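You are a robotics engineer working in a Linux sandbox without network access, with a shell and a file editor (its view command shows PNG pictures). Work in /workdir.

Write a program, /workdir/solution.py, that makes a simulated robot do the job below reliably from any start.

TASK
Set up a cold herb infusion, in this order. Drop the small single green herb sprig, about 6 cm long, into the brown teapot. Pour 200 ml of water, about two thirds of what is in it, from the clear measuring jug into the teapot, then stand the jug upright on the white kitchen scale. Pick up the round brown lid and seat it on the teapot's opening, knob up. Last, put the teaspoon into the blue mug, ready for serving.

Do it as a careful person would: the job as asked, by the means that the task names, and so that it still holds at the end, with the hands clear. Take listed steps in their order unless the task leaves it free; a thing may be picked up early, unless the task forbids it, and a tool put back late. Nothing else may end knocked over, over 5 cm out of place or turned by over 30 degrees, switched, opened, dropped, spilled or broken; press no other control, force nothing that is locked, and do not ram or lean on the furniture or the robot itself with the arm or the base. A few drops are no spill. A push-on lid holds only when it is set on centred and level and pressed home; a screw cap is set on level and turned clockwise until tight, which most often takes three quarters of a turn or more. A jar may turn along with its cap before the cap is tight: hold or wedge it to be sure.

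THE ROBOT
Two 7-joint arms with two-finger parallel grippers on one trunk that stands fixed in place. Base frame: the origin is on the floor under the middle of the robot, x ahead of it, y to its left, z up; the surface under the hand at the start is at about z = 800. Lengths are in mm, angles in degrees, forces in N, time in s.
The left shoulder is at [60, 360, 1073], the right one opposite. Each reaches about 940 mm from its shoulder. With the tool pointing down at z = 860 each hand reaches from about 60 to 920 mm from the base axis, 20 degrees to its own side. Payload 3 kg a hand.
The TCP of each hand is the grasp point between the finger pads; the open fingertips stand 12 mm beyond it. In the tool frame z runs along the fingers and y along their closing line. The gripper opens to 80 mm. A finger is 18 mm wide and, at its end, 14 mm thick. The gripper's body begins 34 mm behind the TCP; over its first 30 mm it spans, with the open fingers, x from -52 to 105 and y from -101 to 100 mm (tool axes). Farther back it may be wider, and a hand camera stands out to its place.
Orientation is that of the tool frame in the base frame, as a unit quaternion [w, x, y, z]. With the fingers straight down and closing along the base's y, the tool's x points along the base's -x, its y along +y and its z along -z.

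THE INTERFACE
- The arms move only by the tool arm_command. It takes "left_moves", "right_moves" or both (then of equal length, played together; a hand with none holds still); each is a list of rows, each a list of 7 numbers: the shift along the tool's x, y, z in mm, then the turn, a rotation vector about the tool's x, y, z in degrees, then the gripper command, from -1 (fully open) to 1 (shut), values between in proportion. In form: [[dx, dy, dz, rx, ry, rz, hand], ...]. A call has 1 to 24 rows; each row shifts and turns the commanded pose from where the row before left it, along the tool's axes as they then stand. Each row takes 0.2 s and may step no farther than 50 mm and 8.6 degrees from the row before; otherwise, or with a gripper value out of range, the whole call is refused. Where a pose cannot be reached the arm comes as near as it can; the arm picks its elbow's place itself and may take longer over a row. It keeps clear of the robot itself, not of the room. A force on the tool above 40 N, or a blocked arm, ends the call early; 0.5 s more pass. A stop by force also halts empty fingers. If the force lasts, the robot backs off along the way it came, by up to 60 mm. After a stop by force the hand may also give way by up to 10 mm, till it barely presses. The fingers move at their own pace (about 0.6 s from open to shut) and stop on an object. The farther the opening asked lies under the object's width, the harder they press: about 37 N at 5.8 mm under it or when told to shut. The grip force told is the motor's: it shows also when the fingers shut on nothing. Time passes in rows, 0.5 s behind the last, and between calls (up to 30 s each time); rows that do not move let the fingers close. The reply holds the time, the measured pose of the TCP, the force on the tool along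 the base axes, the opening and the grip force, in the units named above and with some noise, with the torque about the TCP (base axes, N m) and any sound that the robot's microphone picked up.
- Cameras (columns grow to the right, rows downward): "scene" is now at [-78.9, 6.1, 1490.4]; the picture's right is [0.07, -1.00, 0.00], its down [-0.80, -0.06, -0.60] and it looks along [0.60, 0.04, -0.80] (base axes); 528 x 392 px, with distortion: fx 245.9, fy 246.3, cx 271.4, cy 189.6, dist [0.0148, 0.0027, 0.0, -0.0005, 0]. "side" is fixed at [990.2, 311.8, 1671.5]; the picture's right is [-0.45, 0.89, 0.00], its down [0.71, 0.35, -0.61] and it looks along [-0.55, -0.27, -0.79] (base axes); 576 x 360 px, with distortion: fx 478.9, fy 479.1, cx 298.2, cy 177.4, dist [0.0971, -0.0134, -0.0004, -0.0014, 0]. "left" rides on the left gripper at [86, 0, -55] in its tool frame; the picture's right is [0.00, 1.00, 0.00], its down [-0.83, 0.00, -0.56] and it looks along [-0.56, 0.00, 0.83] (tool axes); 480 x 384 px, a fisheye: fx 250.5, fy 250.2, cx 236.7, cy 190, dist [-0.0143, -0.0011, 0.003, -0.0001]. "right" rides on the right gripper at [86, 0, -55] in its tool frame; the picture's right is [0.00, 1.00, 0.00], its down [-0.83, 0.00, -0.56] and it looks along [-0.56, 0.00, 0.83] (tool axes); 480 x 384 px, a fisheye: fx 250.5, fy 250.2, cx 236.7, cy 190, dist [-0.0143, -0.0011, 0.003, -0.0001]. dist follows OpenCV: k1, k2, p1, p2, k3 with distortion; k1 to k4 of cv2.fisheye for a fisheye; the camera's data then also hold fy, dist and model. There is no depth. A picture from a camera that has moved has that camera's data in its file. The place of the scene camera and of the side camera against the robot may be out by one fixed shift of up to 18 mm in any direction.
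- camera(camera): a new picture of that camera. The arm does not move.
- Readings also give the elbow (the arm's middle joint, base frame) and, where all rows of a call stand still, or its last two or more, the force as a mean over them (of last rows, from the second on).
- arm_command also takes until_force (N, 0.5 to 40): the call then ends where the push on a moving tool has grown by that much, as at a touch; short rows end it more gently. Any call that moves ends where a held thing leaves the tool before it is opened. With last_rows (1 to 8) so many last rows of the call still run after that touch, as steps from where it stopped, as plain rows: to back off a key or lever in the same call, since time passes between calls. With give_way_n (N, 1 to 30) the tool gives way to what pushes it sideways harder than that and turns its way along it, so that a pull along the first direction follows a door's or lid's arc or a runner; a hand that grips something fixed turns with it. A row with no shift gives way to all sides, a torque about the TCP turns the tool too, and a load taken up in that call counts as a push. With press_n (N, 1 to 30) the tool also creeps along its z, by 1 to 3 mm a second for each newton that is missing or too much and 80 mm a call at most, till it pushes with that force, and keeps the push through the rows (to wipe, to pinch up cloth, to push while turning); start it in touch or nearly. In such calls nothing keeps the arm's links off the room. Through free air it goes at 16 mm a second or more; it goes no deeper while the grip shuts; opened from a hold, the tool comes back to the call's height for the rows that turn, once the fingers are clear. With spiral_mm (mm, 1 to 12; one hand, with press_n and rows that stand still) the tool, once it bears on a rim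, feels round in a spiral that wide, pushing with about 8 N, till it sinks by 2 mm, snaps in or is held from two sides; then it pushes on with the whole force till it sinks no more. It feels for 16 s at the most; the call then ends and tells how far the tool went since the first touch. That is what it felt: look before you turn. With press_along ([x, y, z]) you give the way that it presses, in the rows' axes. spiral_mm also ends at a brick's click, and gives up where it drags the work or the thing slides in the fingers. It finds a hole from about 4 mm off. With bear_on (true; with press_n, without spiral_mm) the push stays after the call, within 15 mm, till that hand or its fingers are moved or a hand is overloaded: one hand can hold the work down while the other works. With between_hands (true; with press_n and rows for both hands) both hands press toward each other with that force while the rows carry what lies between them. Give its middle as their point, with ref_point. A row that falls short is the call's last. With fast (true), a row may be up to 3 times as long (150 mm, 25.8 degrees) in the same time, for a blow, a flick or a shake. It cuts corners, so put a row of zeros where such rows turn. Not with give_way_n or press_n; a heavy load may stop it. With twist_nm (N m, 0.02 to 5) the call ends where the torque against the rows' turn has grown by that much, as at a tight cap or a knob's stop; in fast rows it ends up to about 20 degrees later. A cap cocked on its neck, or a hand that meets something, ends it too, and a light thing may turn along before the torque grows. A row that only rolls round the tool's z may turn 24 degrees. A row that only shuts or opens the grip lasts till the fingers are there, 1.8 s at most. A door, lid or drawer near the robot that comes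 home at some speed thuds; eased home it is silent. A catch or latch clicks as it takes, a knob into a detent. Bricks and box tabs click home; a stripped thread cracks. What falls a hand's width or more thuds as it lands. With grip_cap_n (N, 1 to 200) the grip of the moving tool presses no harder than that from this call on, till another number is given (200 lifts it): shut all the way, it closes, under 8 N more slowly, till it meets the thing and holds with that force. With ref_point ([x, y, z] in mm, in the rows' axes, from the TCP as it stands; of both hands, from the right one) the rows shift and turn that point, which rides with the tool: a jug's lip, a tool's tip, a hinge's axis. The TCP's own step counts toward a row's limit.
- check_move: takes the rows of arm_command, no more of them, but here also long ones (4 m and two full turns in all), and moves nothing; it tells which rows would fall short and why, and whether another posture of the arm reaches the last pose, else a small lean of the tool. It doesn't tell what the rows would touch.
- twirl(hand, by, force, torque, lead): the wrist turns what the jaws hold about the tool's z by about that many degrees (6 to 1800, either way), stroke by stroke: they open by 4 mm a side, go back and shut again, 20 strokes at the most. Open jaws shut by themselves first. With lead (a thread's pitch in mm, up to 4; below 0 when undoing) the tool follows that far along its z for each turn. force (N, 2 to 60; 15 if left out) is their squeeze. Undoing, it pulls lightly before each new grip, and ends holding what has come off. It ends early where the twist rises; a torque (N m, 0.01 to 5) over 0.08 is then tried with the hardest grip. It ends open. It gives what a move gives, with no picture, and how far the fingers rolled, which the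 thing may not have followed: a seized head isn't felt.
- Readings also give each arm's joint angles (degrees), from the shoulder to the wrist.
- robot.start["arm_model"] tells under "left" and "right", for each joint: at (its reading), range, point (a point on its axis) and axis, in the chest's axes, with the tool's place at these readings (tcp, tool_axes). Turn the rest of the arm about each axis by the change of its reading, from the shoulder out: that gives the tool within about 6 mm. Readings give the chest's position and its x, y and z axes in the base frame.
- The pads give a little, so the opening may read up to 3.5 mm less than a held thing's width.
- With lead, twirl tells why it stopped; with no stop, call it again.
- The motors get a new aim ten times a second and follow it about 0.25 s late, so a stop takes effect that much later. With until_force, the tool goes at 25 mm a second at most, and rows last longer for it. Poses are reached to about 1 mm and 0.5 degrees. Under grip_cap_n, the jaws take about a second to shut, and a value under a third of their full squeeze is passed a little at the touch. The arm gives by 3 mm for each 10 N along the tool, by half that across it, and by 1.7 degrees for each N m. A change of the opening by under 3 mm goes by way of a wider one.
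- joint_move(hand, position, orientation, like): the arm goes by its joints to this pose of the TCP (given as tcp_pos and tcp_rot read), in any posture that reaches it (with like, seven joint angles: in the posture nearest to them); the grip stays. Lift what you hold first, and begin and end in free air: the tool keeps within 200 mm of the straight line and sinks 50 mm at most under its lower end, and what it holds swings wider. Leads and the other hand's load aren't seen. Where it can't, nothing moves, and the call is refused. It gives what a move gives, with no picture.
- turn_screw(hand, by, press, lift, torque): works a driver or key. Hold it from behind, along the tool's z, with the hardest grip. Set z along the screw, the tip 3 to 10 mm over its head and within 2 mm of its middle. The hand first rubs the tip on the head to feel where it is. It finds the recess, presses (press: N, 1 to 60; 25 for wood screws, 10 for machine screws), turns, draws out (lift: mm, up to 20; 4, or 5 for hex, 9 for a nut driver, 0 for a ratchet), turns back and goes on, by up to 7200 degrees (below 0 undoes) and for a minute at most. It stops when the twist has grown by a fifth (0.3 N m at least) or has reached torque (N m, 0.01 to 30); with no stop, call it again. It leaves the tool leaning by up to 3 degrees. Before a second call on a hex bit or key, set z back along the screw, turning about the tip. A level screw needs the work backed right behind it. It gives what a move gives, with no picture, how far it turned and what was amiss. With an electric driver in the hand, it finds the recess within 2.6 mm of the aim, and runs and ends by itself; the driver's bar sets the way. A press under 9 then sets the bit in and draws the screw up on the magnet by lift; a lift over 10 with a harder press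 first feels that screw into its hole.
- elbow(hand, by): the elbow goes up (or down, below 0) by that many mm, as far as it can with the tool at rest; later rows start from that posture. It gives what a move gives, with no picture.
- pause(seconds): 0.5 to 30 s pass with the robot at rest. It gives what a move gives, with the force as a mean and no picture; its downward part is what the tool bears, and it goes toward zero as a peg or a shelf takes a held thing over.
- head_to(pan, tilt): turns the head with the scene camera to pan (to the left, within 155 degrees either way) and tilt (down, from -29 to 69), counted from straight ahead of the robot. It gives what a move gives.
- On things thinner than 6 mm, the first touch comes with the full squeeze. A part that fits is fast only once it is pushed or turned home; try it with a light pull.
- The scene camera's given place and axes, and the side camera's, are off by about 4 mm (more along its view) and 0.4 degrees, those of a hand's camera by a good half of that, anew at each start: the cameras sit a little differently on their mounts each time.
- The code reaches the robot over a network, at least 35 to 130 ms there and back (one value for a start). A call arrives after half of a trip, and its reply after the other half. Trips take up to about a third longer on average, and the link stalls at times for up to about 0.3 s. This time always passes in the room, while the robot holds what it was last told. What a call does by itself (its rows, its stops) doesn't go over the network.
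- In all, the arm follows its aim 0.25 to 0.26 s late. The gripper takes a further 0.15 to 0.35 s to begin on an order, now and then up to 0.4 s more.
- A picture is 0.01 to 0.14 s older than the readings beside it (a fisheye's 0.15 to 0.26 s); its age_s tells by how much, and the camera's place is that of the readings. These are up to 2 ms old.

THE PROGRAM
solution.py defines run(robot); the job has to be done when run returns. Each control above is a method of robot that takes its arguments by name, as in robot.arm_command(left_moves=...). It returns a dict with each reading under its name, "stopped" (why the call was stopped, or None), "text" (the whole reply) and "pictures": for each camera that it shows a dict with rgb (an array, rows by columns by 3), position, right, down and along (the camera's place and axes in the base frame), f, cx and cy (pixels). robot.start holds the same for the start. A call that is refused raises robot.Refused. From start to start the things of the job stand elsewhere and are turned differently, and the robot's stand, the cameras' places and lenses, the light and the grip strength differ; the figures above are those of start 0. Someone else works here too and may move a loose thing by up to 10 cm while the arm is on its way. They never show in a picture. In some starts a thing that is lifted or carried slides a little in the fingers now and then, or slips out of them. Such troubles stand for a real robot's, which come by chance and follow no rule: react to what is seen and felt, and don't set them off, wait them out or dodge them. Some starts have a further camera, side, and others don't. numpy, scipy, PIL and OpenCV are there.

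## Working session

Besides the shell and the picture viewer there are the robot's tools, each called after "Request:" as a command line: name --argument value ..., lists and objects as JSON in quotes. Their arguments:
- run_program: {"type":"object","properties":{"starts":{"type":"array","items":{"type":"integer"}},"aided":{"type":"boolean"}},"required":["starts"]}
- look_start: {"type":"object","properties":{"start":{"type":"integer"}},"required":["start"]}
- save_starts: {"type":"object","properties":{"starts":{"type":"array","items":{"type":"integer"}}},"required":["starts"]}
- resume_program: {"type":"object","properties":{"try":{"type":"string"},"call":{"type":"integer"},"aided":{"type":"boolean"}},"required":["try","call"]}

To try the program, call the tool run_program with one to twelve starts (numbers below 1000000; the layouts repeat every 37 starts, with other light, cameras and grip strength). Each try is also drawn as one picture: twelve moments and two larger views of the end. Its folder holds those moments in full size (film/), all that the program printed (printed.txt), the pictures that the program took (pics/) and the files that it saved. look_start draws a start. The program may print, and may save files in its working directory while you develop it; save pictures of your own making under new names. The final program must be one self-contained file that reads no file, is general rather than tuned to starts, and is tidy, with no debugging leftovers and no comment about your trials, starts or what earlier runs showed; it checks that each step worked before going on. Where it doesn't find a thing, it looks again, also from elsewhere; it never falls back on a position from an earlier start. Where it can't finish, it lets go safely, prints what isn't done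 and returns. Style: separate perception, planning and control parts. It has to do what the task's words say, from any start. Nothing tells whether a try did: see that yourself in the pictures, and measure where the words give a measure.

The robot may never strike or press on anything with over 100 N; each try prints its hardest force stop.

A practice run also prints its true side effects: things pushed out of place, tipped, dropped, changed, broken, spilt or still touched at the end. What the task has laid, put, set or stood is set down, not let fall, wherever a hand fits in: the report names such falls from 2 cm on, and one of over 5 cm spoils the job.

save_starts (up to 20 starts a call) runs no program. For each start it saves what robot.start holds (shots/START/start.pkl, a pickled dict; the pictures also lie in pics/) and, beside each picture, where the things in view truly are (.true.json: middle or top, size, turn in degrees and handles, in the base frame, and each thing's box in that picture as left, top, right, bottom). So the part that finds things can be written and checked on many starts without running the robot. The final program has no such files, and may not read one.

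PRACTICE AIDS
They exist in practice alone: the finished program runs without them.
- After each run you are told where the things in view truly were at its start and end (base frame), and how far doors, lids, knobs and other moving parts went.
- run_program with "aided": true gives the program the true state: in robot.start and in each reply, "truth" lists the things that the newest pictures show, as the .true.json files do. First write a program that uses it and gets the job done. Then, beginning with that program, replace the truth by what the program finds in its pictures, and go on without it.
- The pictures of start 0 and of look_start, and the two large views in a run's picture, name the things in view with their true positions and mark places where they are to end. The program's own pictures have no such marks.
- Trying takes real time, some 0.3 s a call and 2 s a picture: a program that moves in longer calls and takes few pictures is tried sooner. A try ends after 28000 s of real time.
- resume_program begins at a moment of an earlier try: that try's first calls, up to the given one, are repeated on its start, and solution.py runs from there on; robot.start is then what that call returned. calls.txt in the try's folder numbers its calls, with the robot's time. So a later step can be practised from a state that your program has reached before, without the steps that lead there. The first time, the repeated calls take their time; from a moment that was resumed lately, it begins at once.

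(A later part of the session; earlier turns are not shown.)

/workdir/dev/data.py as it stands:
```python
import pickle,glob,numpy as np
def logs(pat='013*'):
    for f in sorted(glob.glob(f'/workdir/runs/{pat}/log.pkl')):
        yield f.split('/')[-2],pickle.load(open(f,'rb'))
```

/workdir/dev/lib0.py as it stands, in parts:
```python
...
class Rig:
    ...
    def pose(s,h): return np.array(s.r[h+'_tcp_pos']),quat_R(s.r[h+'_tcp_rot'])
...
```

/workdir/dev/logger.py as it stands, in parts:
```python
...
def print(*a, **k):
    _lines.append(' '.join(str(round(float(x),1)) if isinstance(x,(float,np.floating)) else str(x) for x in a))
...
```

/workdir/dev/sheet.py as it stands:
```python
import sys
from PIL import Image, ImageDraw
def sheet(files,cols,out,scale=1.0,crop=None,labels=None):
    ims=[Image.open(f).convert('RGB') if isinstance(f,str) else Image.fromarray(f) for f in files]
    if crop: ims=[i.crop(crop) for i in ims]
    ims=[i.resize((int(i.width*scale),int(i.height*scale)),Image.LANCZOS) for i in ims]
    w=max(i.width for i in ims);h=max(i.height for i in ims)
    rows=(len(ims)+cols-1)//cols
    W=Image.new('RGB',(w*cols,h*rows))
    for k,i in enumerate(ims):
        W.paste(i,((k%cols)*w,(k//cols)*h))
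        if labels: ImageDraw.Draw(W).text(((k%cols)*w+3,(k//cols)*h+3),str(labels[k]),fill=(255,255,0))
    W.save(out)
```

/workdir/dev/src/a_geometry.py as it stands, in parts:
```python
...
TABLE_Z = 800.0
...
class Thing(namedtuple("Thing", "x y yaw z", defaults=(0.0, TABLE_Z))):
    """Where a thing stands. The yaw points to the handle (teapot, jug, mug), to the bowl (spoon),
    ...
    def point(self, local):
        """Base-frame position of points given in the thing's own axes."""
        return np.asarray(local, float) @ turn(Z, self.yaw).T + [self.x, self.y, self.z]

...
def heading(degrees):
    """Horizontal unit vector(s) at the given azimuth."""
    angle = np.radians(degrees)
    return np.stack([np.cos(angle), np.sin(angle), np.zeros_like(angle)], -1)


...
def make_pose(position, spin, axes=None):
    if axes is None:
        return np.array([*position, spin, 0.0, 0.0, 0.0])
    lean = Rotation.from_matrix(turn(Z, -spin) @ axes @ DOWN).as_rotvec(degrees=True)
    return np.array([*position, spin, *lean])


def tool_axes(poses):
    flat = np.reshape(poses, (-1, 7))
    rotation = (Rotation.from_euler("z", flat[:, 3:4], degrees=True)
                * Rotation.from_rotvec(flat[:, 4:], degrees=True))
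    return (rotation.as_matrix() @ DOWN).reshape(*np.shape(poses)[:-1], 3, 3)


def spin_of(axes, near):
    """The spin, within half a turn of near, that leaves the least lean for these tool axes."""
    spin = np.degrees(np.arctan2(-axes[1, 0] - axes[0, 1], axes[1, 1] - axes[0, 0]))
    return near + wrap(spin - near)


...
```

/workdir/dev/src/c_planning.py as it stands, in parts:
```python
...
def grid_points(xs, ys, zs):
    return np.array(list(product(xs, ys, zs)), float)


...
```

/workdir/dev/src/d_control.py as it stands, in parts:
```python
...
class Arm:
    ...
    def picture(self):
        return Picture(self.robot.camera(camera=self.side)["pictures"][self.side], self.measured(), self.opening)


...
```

View /workdir/dev/v.png

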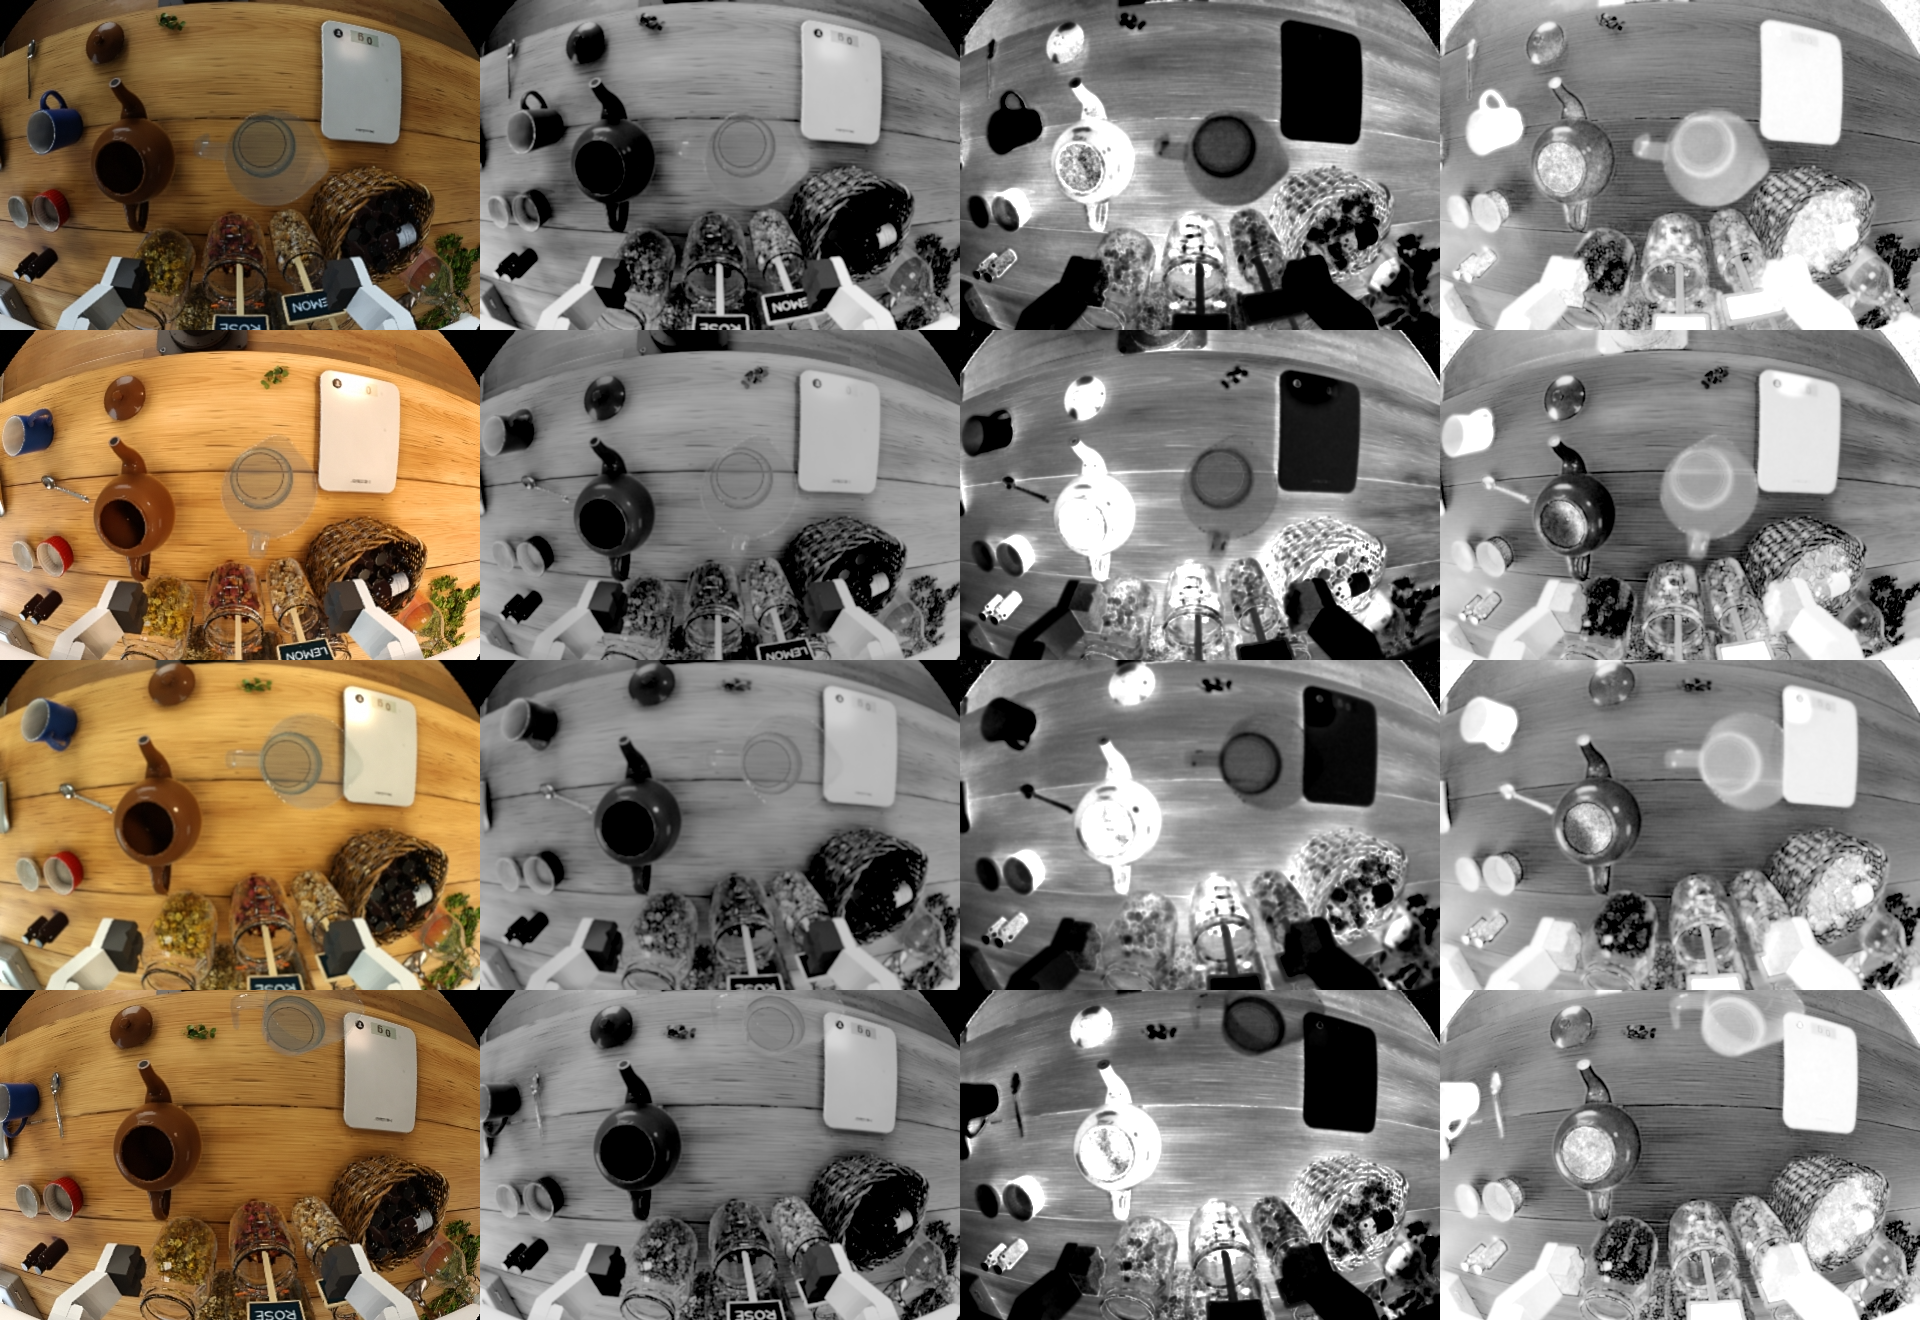

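```bash
cd /workdir/dev; python3 -c "
from data import *
from sheet import *
ims=[];lab=[]
for run,L in logs('013_start3'):
    for d in L:
        if d['tags'][1] not in('survey','pour','stand_jug') or d['cam']=='left' and d['tags'][1]=='pour': ims.append(d['rgb']);lab.append(d['tags'][1]+' '+str(d['call'])+' w'+str(d['read'][d['cam']+'_grip_width']))
print(len(ims))
sheet(ims,6,'v.png',0.69,labels=lab)
"
```

```text
28
```

View /workdir/dev/v.png

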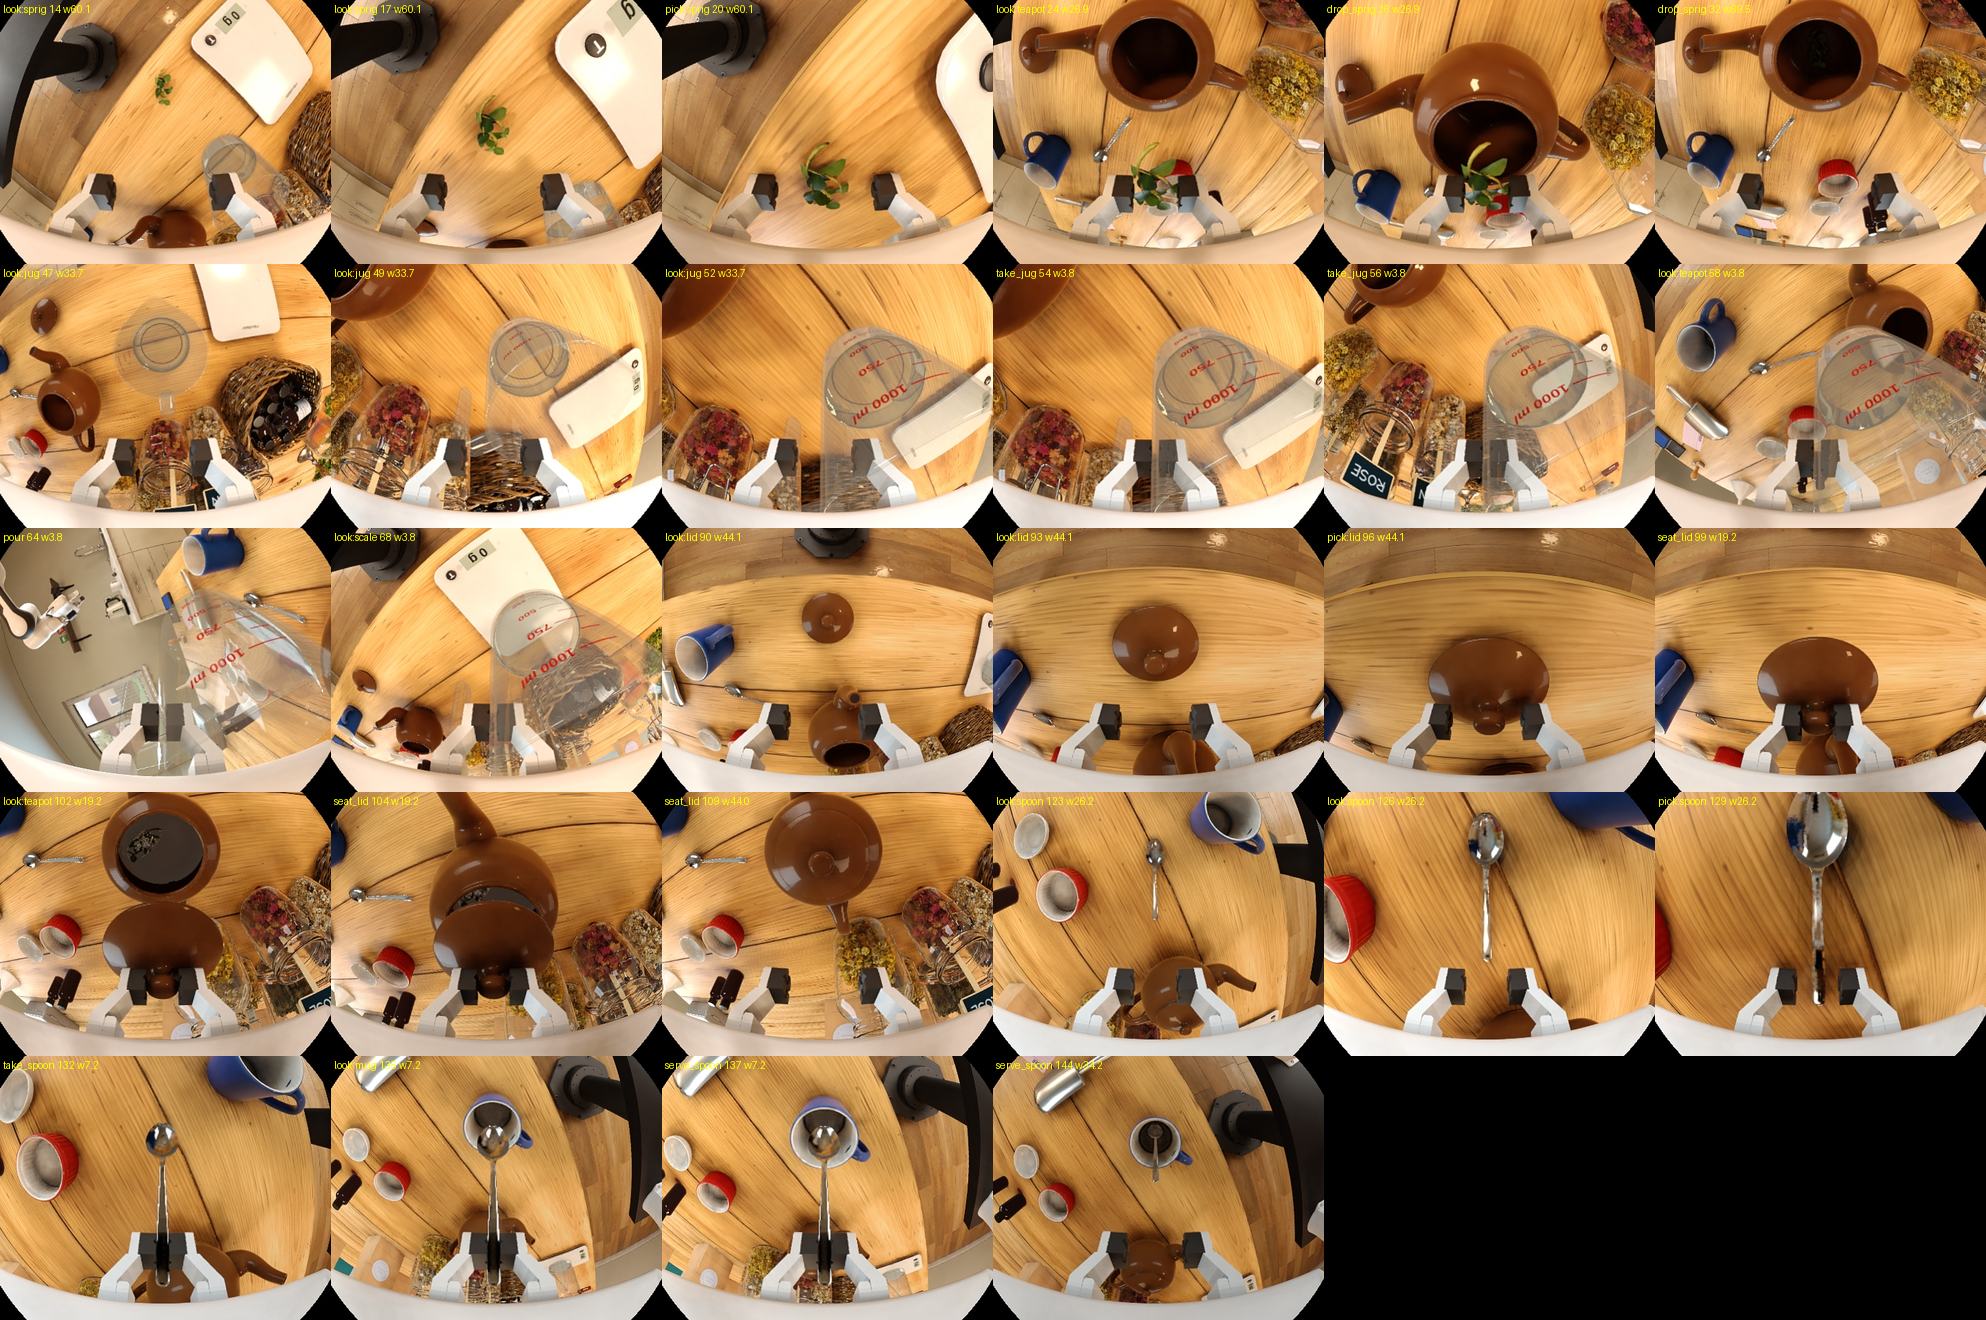

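```bash
cd /workdir/dev; cat > src/b_perception.py <<'E'
# ======================================================================================
# Perception
# ======================================================================================

class Picture:
    """A hand camera's picture. Its colours are counted from those of the table's wood, which takes out
    the light and the camera's colour cast. What the hand hides is NaN."""

    def __init__(self, data, pose, opening):
        self.data, self.pose, self.opening = data, pose, opening
        self.position = np.array(data["position"])
        self.axes = np.array([data["right"], data["down"], data["along"]])
        logs = np.log(cv2.GaussianBlur(np.float32(data["rgb"]), (0, 0), 0.6) + 6)
        colours = np.dstack([logs.mean(2), logs[..., 0] - logs[..., 1], logs[..., 2] - logs[..., 1]])
        colours[self.hidden()] = np.nan
        self.light, self.red, self.blue = np.moveaxis(colours - self.wood_colour(colours), 2, 0)

    def project(self, points):
        seen = (np.asarray(points, np.float32) - np.float32(self.position)) @ np.float32(self.axes.T)
        off_axis = np.hypot(seen[..., 0], seen[..., 1]) + 1e-6
        angle = np.arctan2(off_axis, seen[..., 2])
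        bent = angle * np.polyval(np.float32([*self.data["dist"][::-1], 1]), np.minimum(angle, 1.3) ** 2)
        focal, centre = [self.data["f"], self.data["fy"]], [self.data["cx"], self.data["cy"]]
        return seen[..., :2] * (bent / off_axis)[..., None] * np.float32(focal) + np.float32(centre)

    def sample(self, image, points):
        """The image's values where the points (n, m, 3) appear."""
        return cv2.remap(image, self.project(points), None, cv2.INTER_LINEAR, borderValue=np.nan)

    def in_hand(self, points):
        return self.pose[:3] + np.asarray(points, float) @ tool_axes(self.pose).T

    def hidden(self):
        rows, columns = np.indices(self.data["rgb"].shape[:2])
        mask = np.uint8(np.hypot(columns - self.data["cx"], rows - self.data["cy"]) > 255)
        edge = self.project(self.in_hand(grid_points((24,), np.linspace(-130, 130, 27), (-30,))))
        mask[rows > np.interp(columns, *edge.T)] = 1
        for side in (-1, 1):
            for part in FINGER_OUTLINE:
                corners = [(x, side * (self.opening / 2 + y), z) for x in (-10, 10) for y, z in part]
                cv2.fillConvexPoly(mask, cv2.convexHull(np.int32(self.project(self.in_hand(corners)))), 1)
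        return cv2.dilate(mask, np.ones((11, 11), np.uint8)) > 0

    def wood_colour(self, colours):
        table = grid_points(np.arange(330, 760, 8), np.arange(-560, 560, 8), (TABLE_Z,))
        light, red, blue = seen = self.sample(colours, table[None])[0].T
        wood = (red > 0.1) & (red < 0.55) & (blue < -0.3) & (light > np.nanpercentile(light, 25))
        return np.median(seen[:, wood], axis=1) if wood.any() else np.full(3, np.nan, np.float32)


FINGER_OUTLINE = [((0, 12), (14, 12), (17, -8), (0, -8)), ((6, -6), (17, -4), (31, -24), (31, -36), (14, -36))]
E
cat > ds.py <<'E'
import pickle,glob,numpy as np,cv2,time
exec(open('src/a_geometry.py').read()); exec(open('src/c_planning.py').read()); exec(open('src/b_perception.py').read())
from data import logs
from sheet import sheet
def pic(d):
    r=d['read'];s=d['cam'];w,x,y,z=r[s+'_tcp_rot'];A=Rotation.from_quat([x,y,z,w]).as_matrix()
    return Picture(d,make_pose(r[s+'_tcp_pos'],spin_of(A,0),A),r[s+'_grip_width'])
def true(d):
    T=d['truth']
    def th(n,off=0,dy=0,key='centre'):
        x=T[n];p=np.array(x[key][:2])+off*heading(x['yaw']+dy)[:2];return Thing(p[0],p[1],x['yaw']+dy)
    return dict(teapot=th('teapot',3.5),jug=th('jug',-14.5),lid=th('lid'),mug=th('mug',-19),scale=th('scale',-18,90,'top'),sprig=th('sprig'),spoon=th('spoon'))
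def dots(im,P,pts,col,s=1):
    for u,v in P.project(pts).reshape(-1,2)*s+(s-1)/2:
        if 0<=u<im.shape[1]-1 and 0<=v<im.shape[0]-1: im[int(round(v)),int(round(u))]=col
E
cat > f2.py <<'E'
exec(open('ds.py').read())
import collections
S=collections.defaultdict(list); ims=[]; W=collections.defaultdict(list)
ring=lambda r,z:r*heading(np.arange(0,360,15))+z*Z
for run,L in logs('01[34]*'):
    for k,d in enumerate(L):
        P=pic(d)
        l=np.log(cv2.GaussianBlur(np.float32(d['rgb']),(0,0),0.6)+6)
        W[run+d['cam']].append([np.nanmedian(l.mean(2)-P.light),np.nanmedian(l[...,0]-l[...,1]-P.red),np.nanmedian(l[...,2]-l[...,1]-P.blue)])
        if run=='013_start4' and d['tags'][1] in('look:sprig','look:jug','look:lid','look:spoon') and len(ims)<8:
            im=d['rgb'].copy(); im[np.isnan(P.light),2]=200; ims.append(im)
        if k>3: continue
        T=true(d); F=np.dstack([P.light,P.red,P.blue])
        def add(n,t,pts):
            if np.hypot(*(T[t].point((0,0,0))-P.position)[:2])<260: S[n].append(P.sample(F,T[t].point(pts)[None])[0])
        add('pot body','teapot',ring(57,100)); add('mouth','teapot',ring(25,119)); add('lid','lid',ring(28,18)); add('water','jug',ring(25,43)); add('ring','jug',ring(44,10)); add('glass','jug',ring(53,145)); add('mugin','mug',ring(28,95)); add('mughandle','mug',[(55,0,85),(62,0,82)])
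        add('scale','scale',ring(60,18)); add('bowl','spoon',ring(6,8)+46*X); add('handle','spoon',[(-55,0,3),(-45,0,3),(-35,0,5)]); add('wood','spoon',ring(75,0)); add('wood2','lid',ring(56,0)); add('wood3','teapot',ring(80,55)); add('sprig','sprig',ring(7,6))
        if d['cam']=='left': S['floor'].append(P.sample(F,grid_points((150,200),(200,300,400),(800,))[None])[0])
for n,v in S.items():
    v=np.vstack(v); v=v[np.isfinite(v[:,0])]
    print('%-9s'%n,len(v),*[np.round(np.percentile(v[:,i],(3,16,50,84,97)),2) for i in range(3)])
for k in list(W)[:8]: v=np.array(W[k]); print(k,np.nanmedian(v,0).round(2),np.nanmin(v,0).round(2),np.nanmax(v,0).round(2))
sheet(ims,4,'v.png',0.8)
E
python3 f2.py 2>&1 | grep -v Warn
```

```text
scale     528 [0.38 0.43 0.5  0.56 0.65] [-0.33 -0.31 -0.27 -0.25 -0.19] [0.43 0.5  0.55 0.58 0.61]
Traceback (most recent call last):
  File "/workdir/dev/f2.py", line 21, in <module>
    print('%-9s'%n,len(v),*[np.round(np.percentile(v[:,i],(3,16,50,84,97)),2) for i in range(3)])
                                     ~~~~~~~~~~~~~^^^^^^^^^^^^^^^^^^^^^^^^
IndexError: index -1 is out of bounds for axis 0 with size 0
```

View /workdir/dev/v.png

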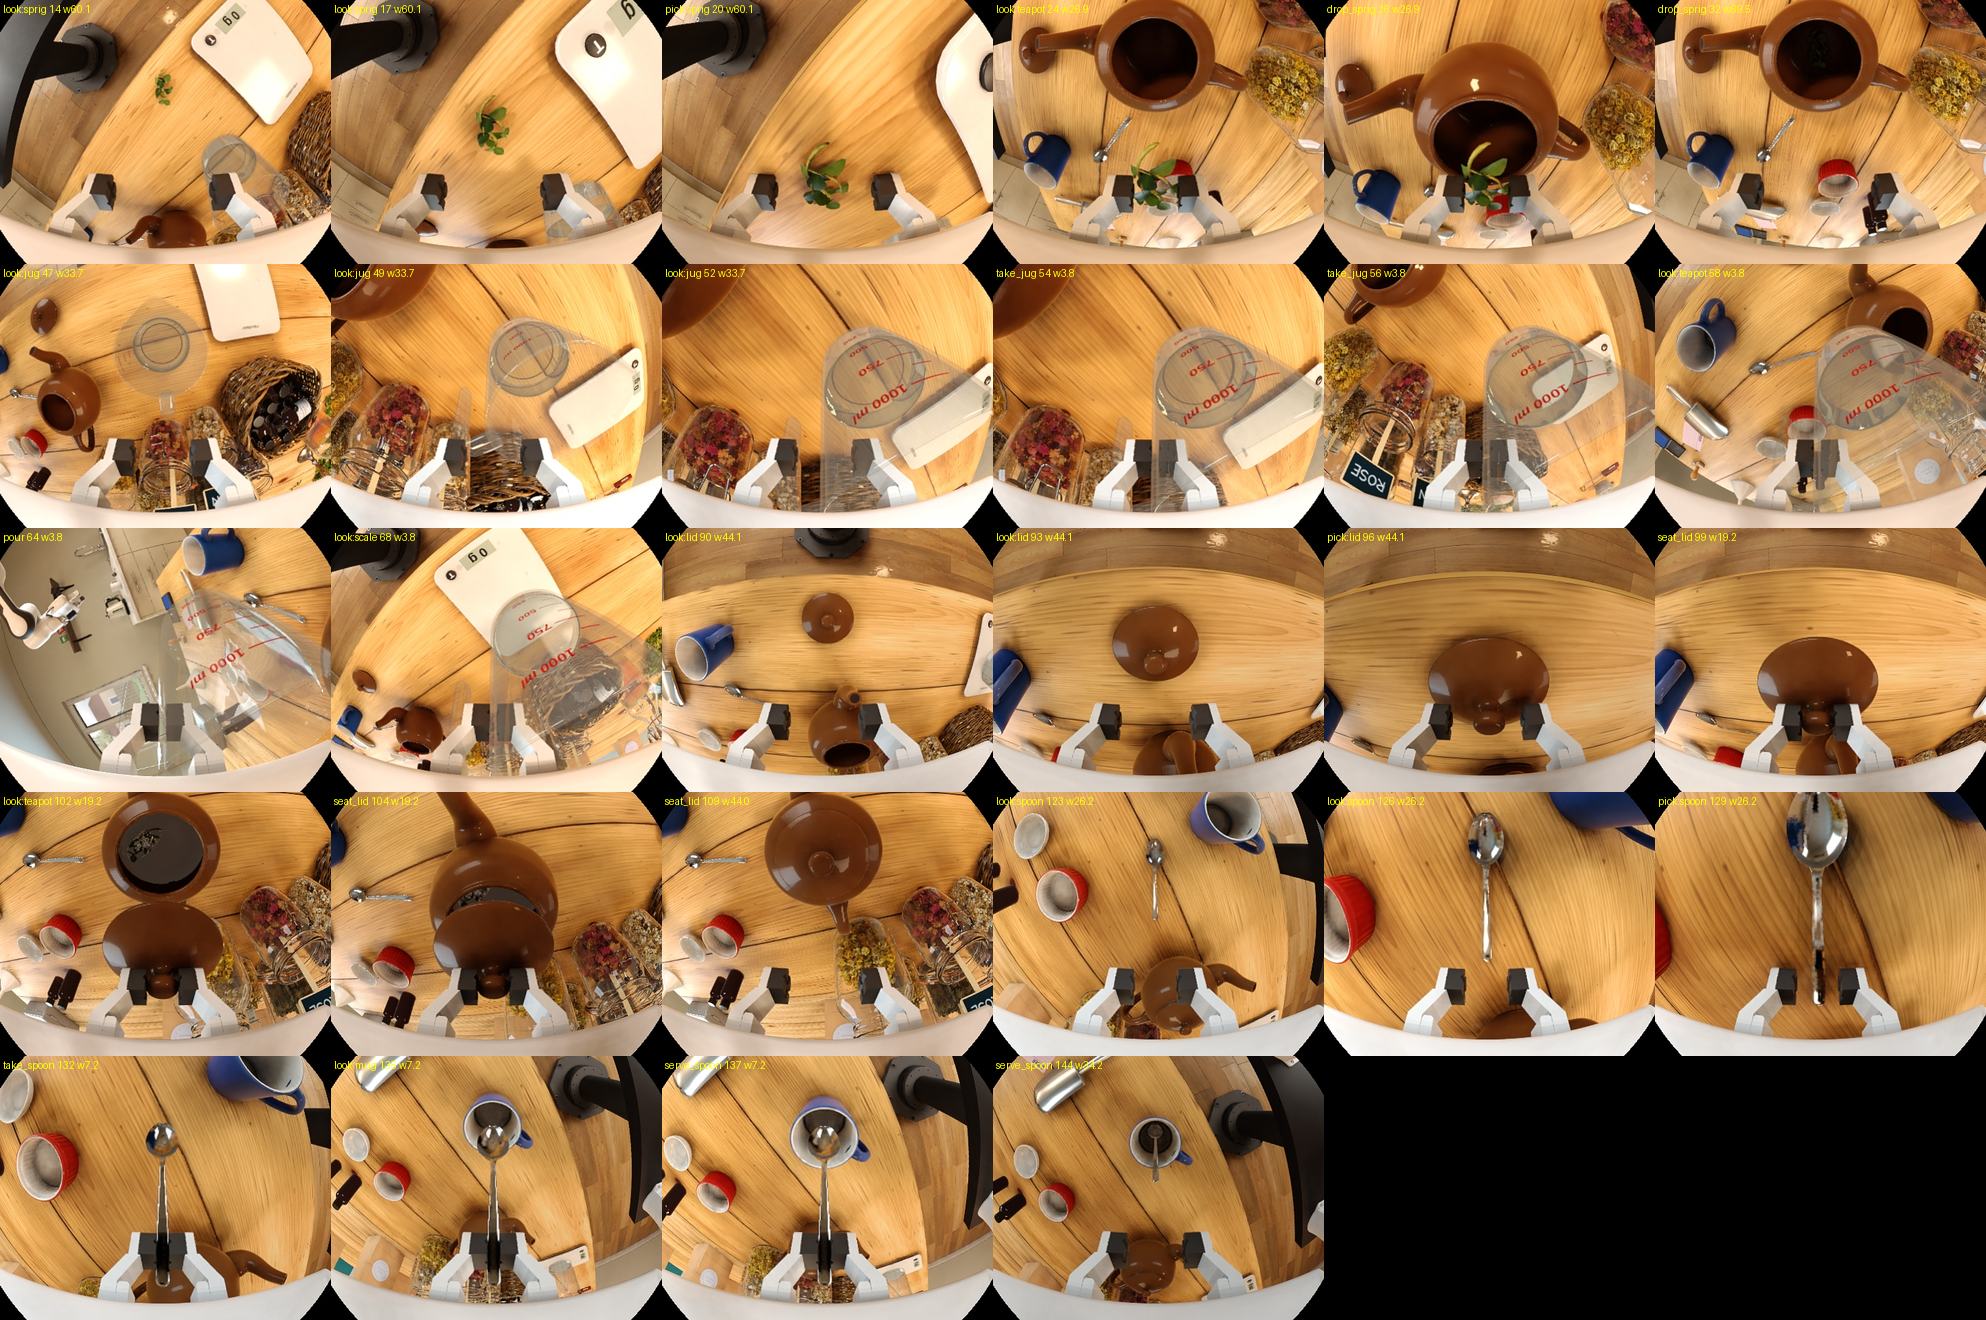

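```bash
cd /workdir/dev; sed -i 's/borderValue=np.nan)/borderValue=(np.nan,) * 3)/' src/b_perception.py; sed -i 's/grid_points((150,200),(200,300,400),(800,))/grid_points((225,240),(300,350,400),(800,))/; s/    print(.%-9s.%n,len(v)/    if len(v): print("%-9s"%n,len(v)/' f2.py; python3 f2.py 2>&1 | grep -v Warn
```

```text
scale     528 [0.38 0.43 0.5  0.56 0.65] [-0.33 -0.31 -0.27 -0.25 -0.19] [0.43 0.5  0.55 0.58 0.61]
floor     56 [-1.68 -1.24 -0.31 -0.    0.15] [-0.32 -0.25 -0.08  0.06  0.15] [-0.02  0.09  0.31  0.55  0.62]
pot body  672 [-1.4  -1.16 -0.87 -0.48 -0.09] [-0.03  0.11  0.26  0.36  0.43] [-0.38 -0.27 -0.14  0.11  0.39]
mouth     672 [-2.81 -2.7  -2.56 -2.3  -1.86] [0.01 0.14 0.28 0.43 0.6 ] [-0.18  0.25  0.37  0.49  0.58]
water     552 [-0.28 -0.18 -0.1  -0.04  0.02] [-0.18 -0.15 -0.11 -0.08 -0.05] [0.15 0.21 0.26 0.32 0.36]
ring      552 [-0.28 -0.19 -0.08 -0.01  0.06] [-0.22 -0.19 -0.15 -0.11 -0.07] [0.22 0.27 0.33 0.38 0.43]
glass     517 [-0.56 -0.16 -0.03  0.07  0.19] [-0.22 -0.13 -0.06 -0.01  0.03] [0.03 0.11 0.21 0.3  0.42]
wood3     672 [-2.41 -1.28 -0.65 -0.3  -0.02] [0.01 0.08 0.17 0.32 0.46] [-0.4  -0.26 -0.15  0.01  0.38]
sprig     504 [-1.38 -1.08 -0.7  -0.43 -0.21] [-0.5  -0.4  -0.22 -0.04  0.04] [-0.85 -0.56 -0.31 -0.14 -0.04]
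bowl      552 [-1.19 -0.8  -0.4  -0.14  0.06] [-0.32 -0.28 -0.23 -0.17 -0.11] [0.34 0.42 0.49 0.57 0.65]
handle    63 [-0.77 -0.48 -0.13  0.11  0.25] [-0.3  -0.23 -0.17 -0.11 -0.03] [0.2  0.29 0.42 0.53 0.62]
wood      526 [-1.17 -0.23 -0.02  0.11  0.19] [-0.25 -0.05 -0.01  0.05  0.1 ] [-0.17 -0.08  0.01  0.08  0.61]
lid       403 [-1.5  -1.29 -0.97 -0.61  0.15] [-0.11  0.16  0.3   0.37  0.44] [-0.34 -0.24 -0.12  0.15  0.45]
mugin     592 [-1.76 -1.25 -0.28  0.07  0.3 ] [-0.34 -0.28 -0.22 -0.15 -0.04] [0.29 0.39 0.51 0.61 0.76]
mughandle 48 [-0.78 -0.62 -0.41 -0.2   0.03] [-0.61 -0.57 -0.48 -0.32 -0.1 ] [0.43 0.9  1.06 1.17 1.25]
wood2     391 [-0.54 -0.24 -0.02  0.09  0.19] [-0.06 -0.03  0.01  0.05  0.08] [-0.16 -0.09 -0.03  0.05  0.11]
013_start2left [ 4.46  0.28 -0.56] [ 4.32  0.18 -0.58] [ 4.84  0.29 -0.42]
013_start2right [ 4.72  0.28 -0.56] [ 4.29  0.23 -0.67] [ 4.96  0.35 -0.48]
013_start3left [ 5.03  0.3  -0.56] [ 4.95  0.26 -0.61] [ 5.16  0.33 -0.48]
013_start3right [ 4.97  0.3  -0.59] [ 4.55  0.29 -0.7 ] [ 5.05  0.38 -0.53]
013_start4left [ 4.61  0.29 -0.65] [ 4.36  0.19 -0.75] [ 4.9   0.33 -0.45]
013_start4right [ 4.78  0.24 -0.6 ] [ 4.4   0.21 -0.74] [ 4.89  0.31 -0.53]
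013_start5left [ 4.88  0.31 -0.58] [ 4.61  0.28 -0.66] [ 5.03  0.36 -0.54]
013_start5right [ 4.89  0.29 -0.57] [ 4.74  0.27 -0.59] [ 5.04  0.32 -0.56]
```

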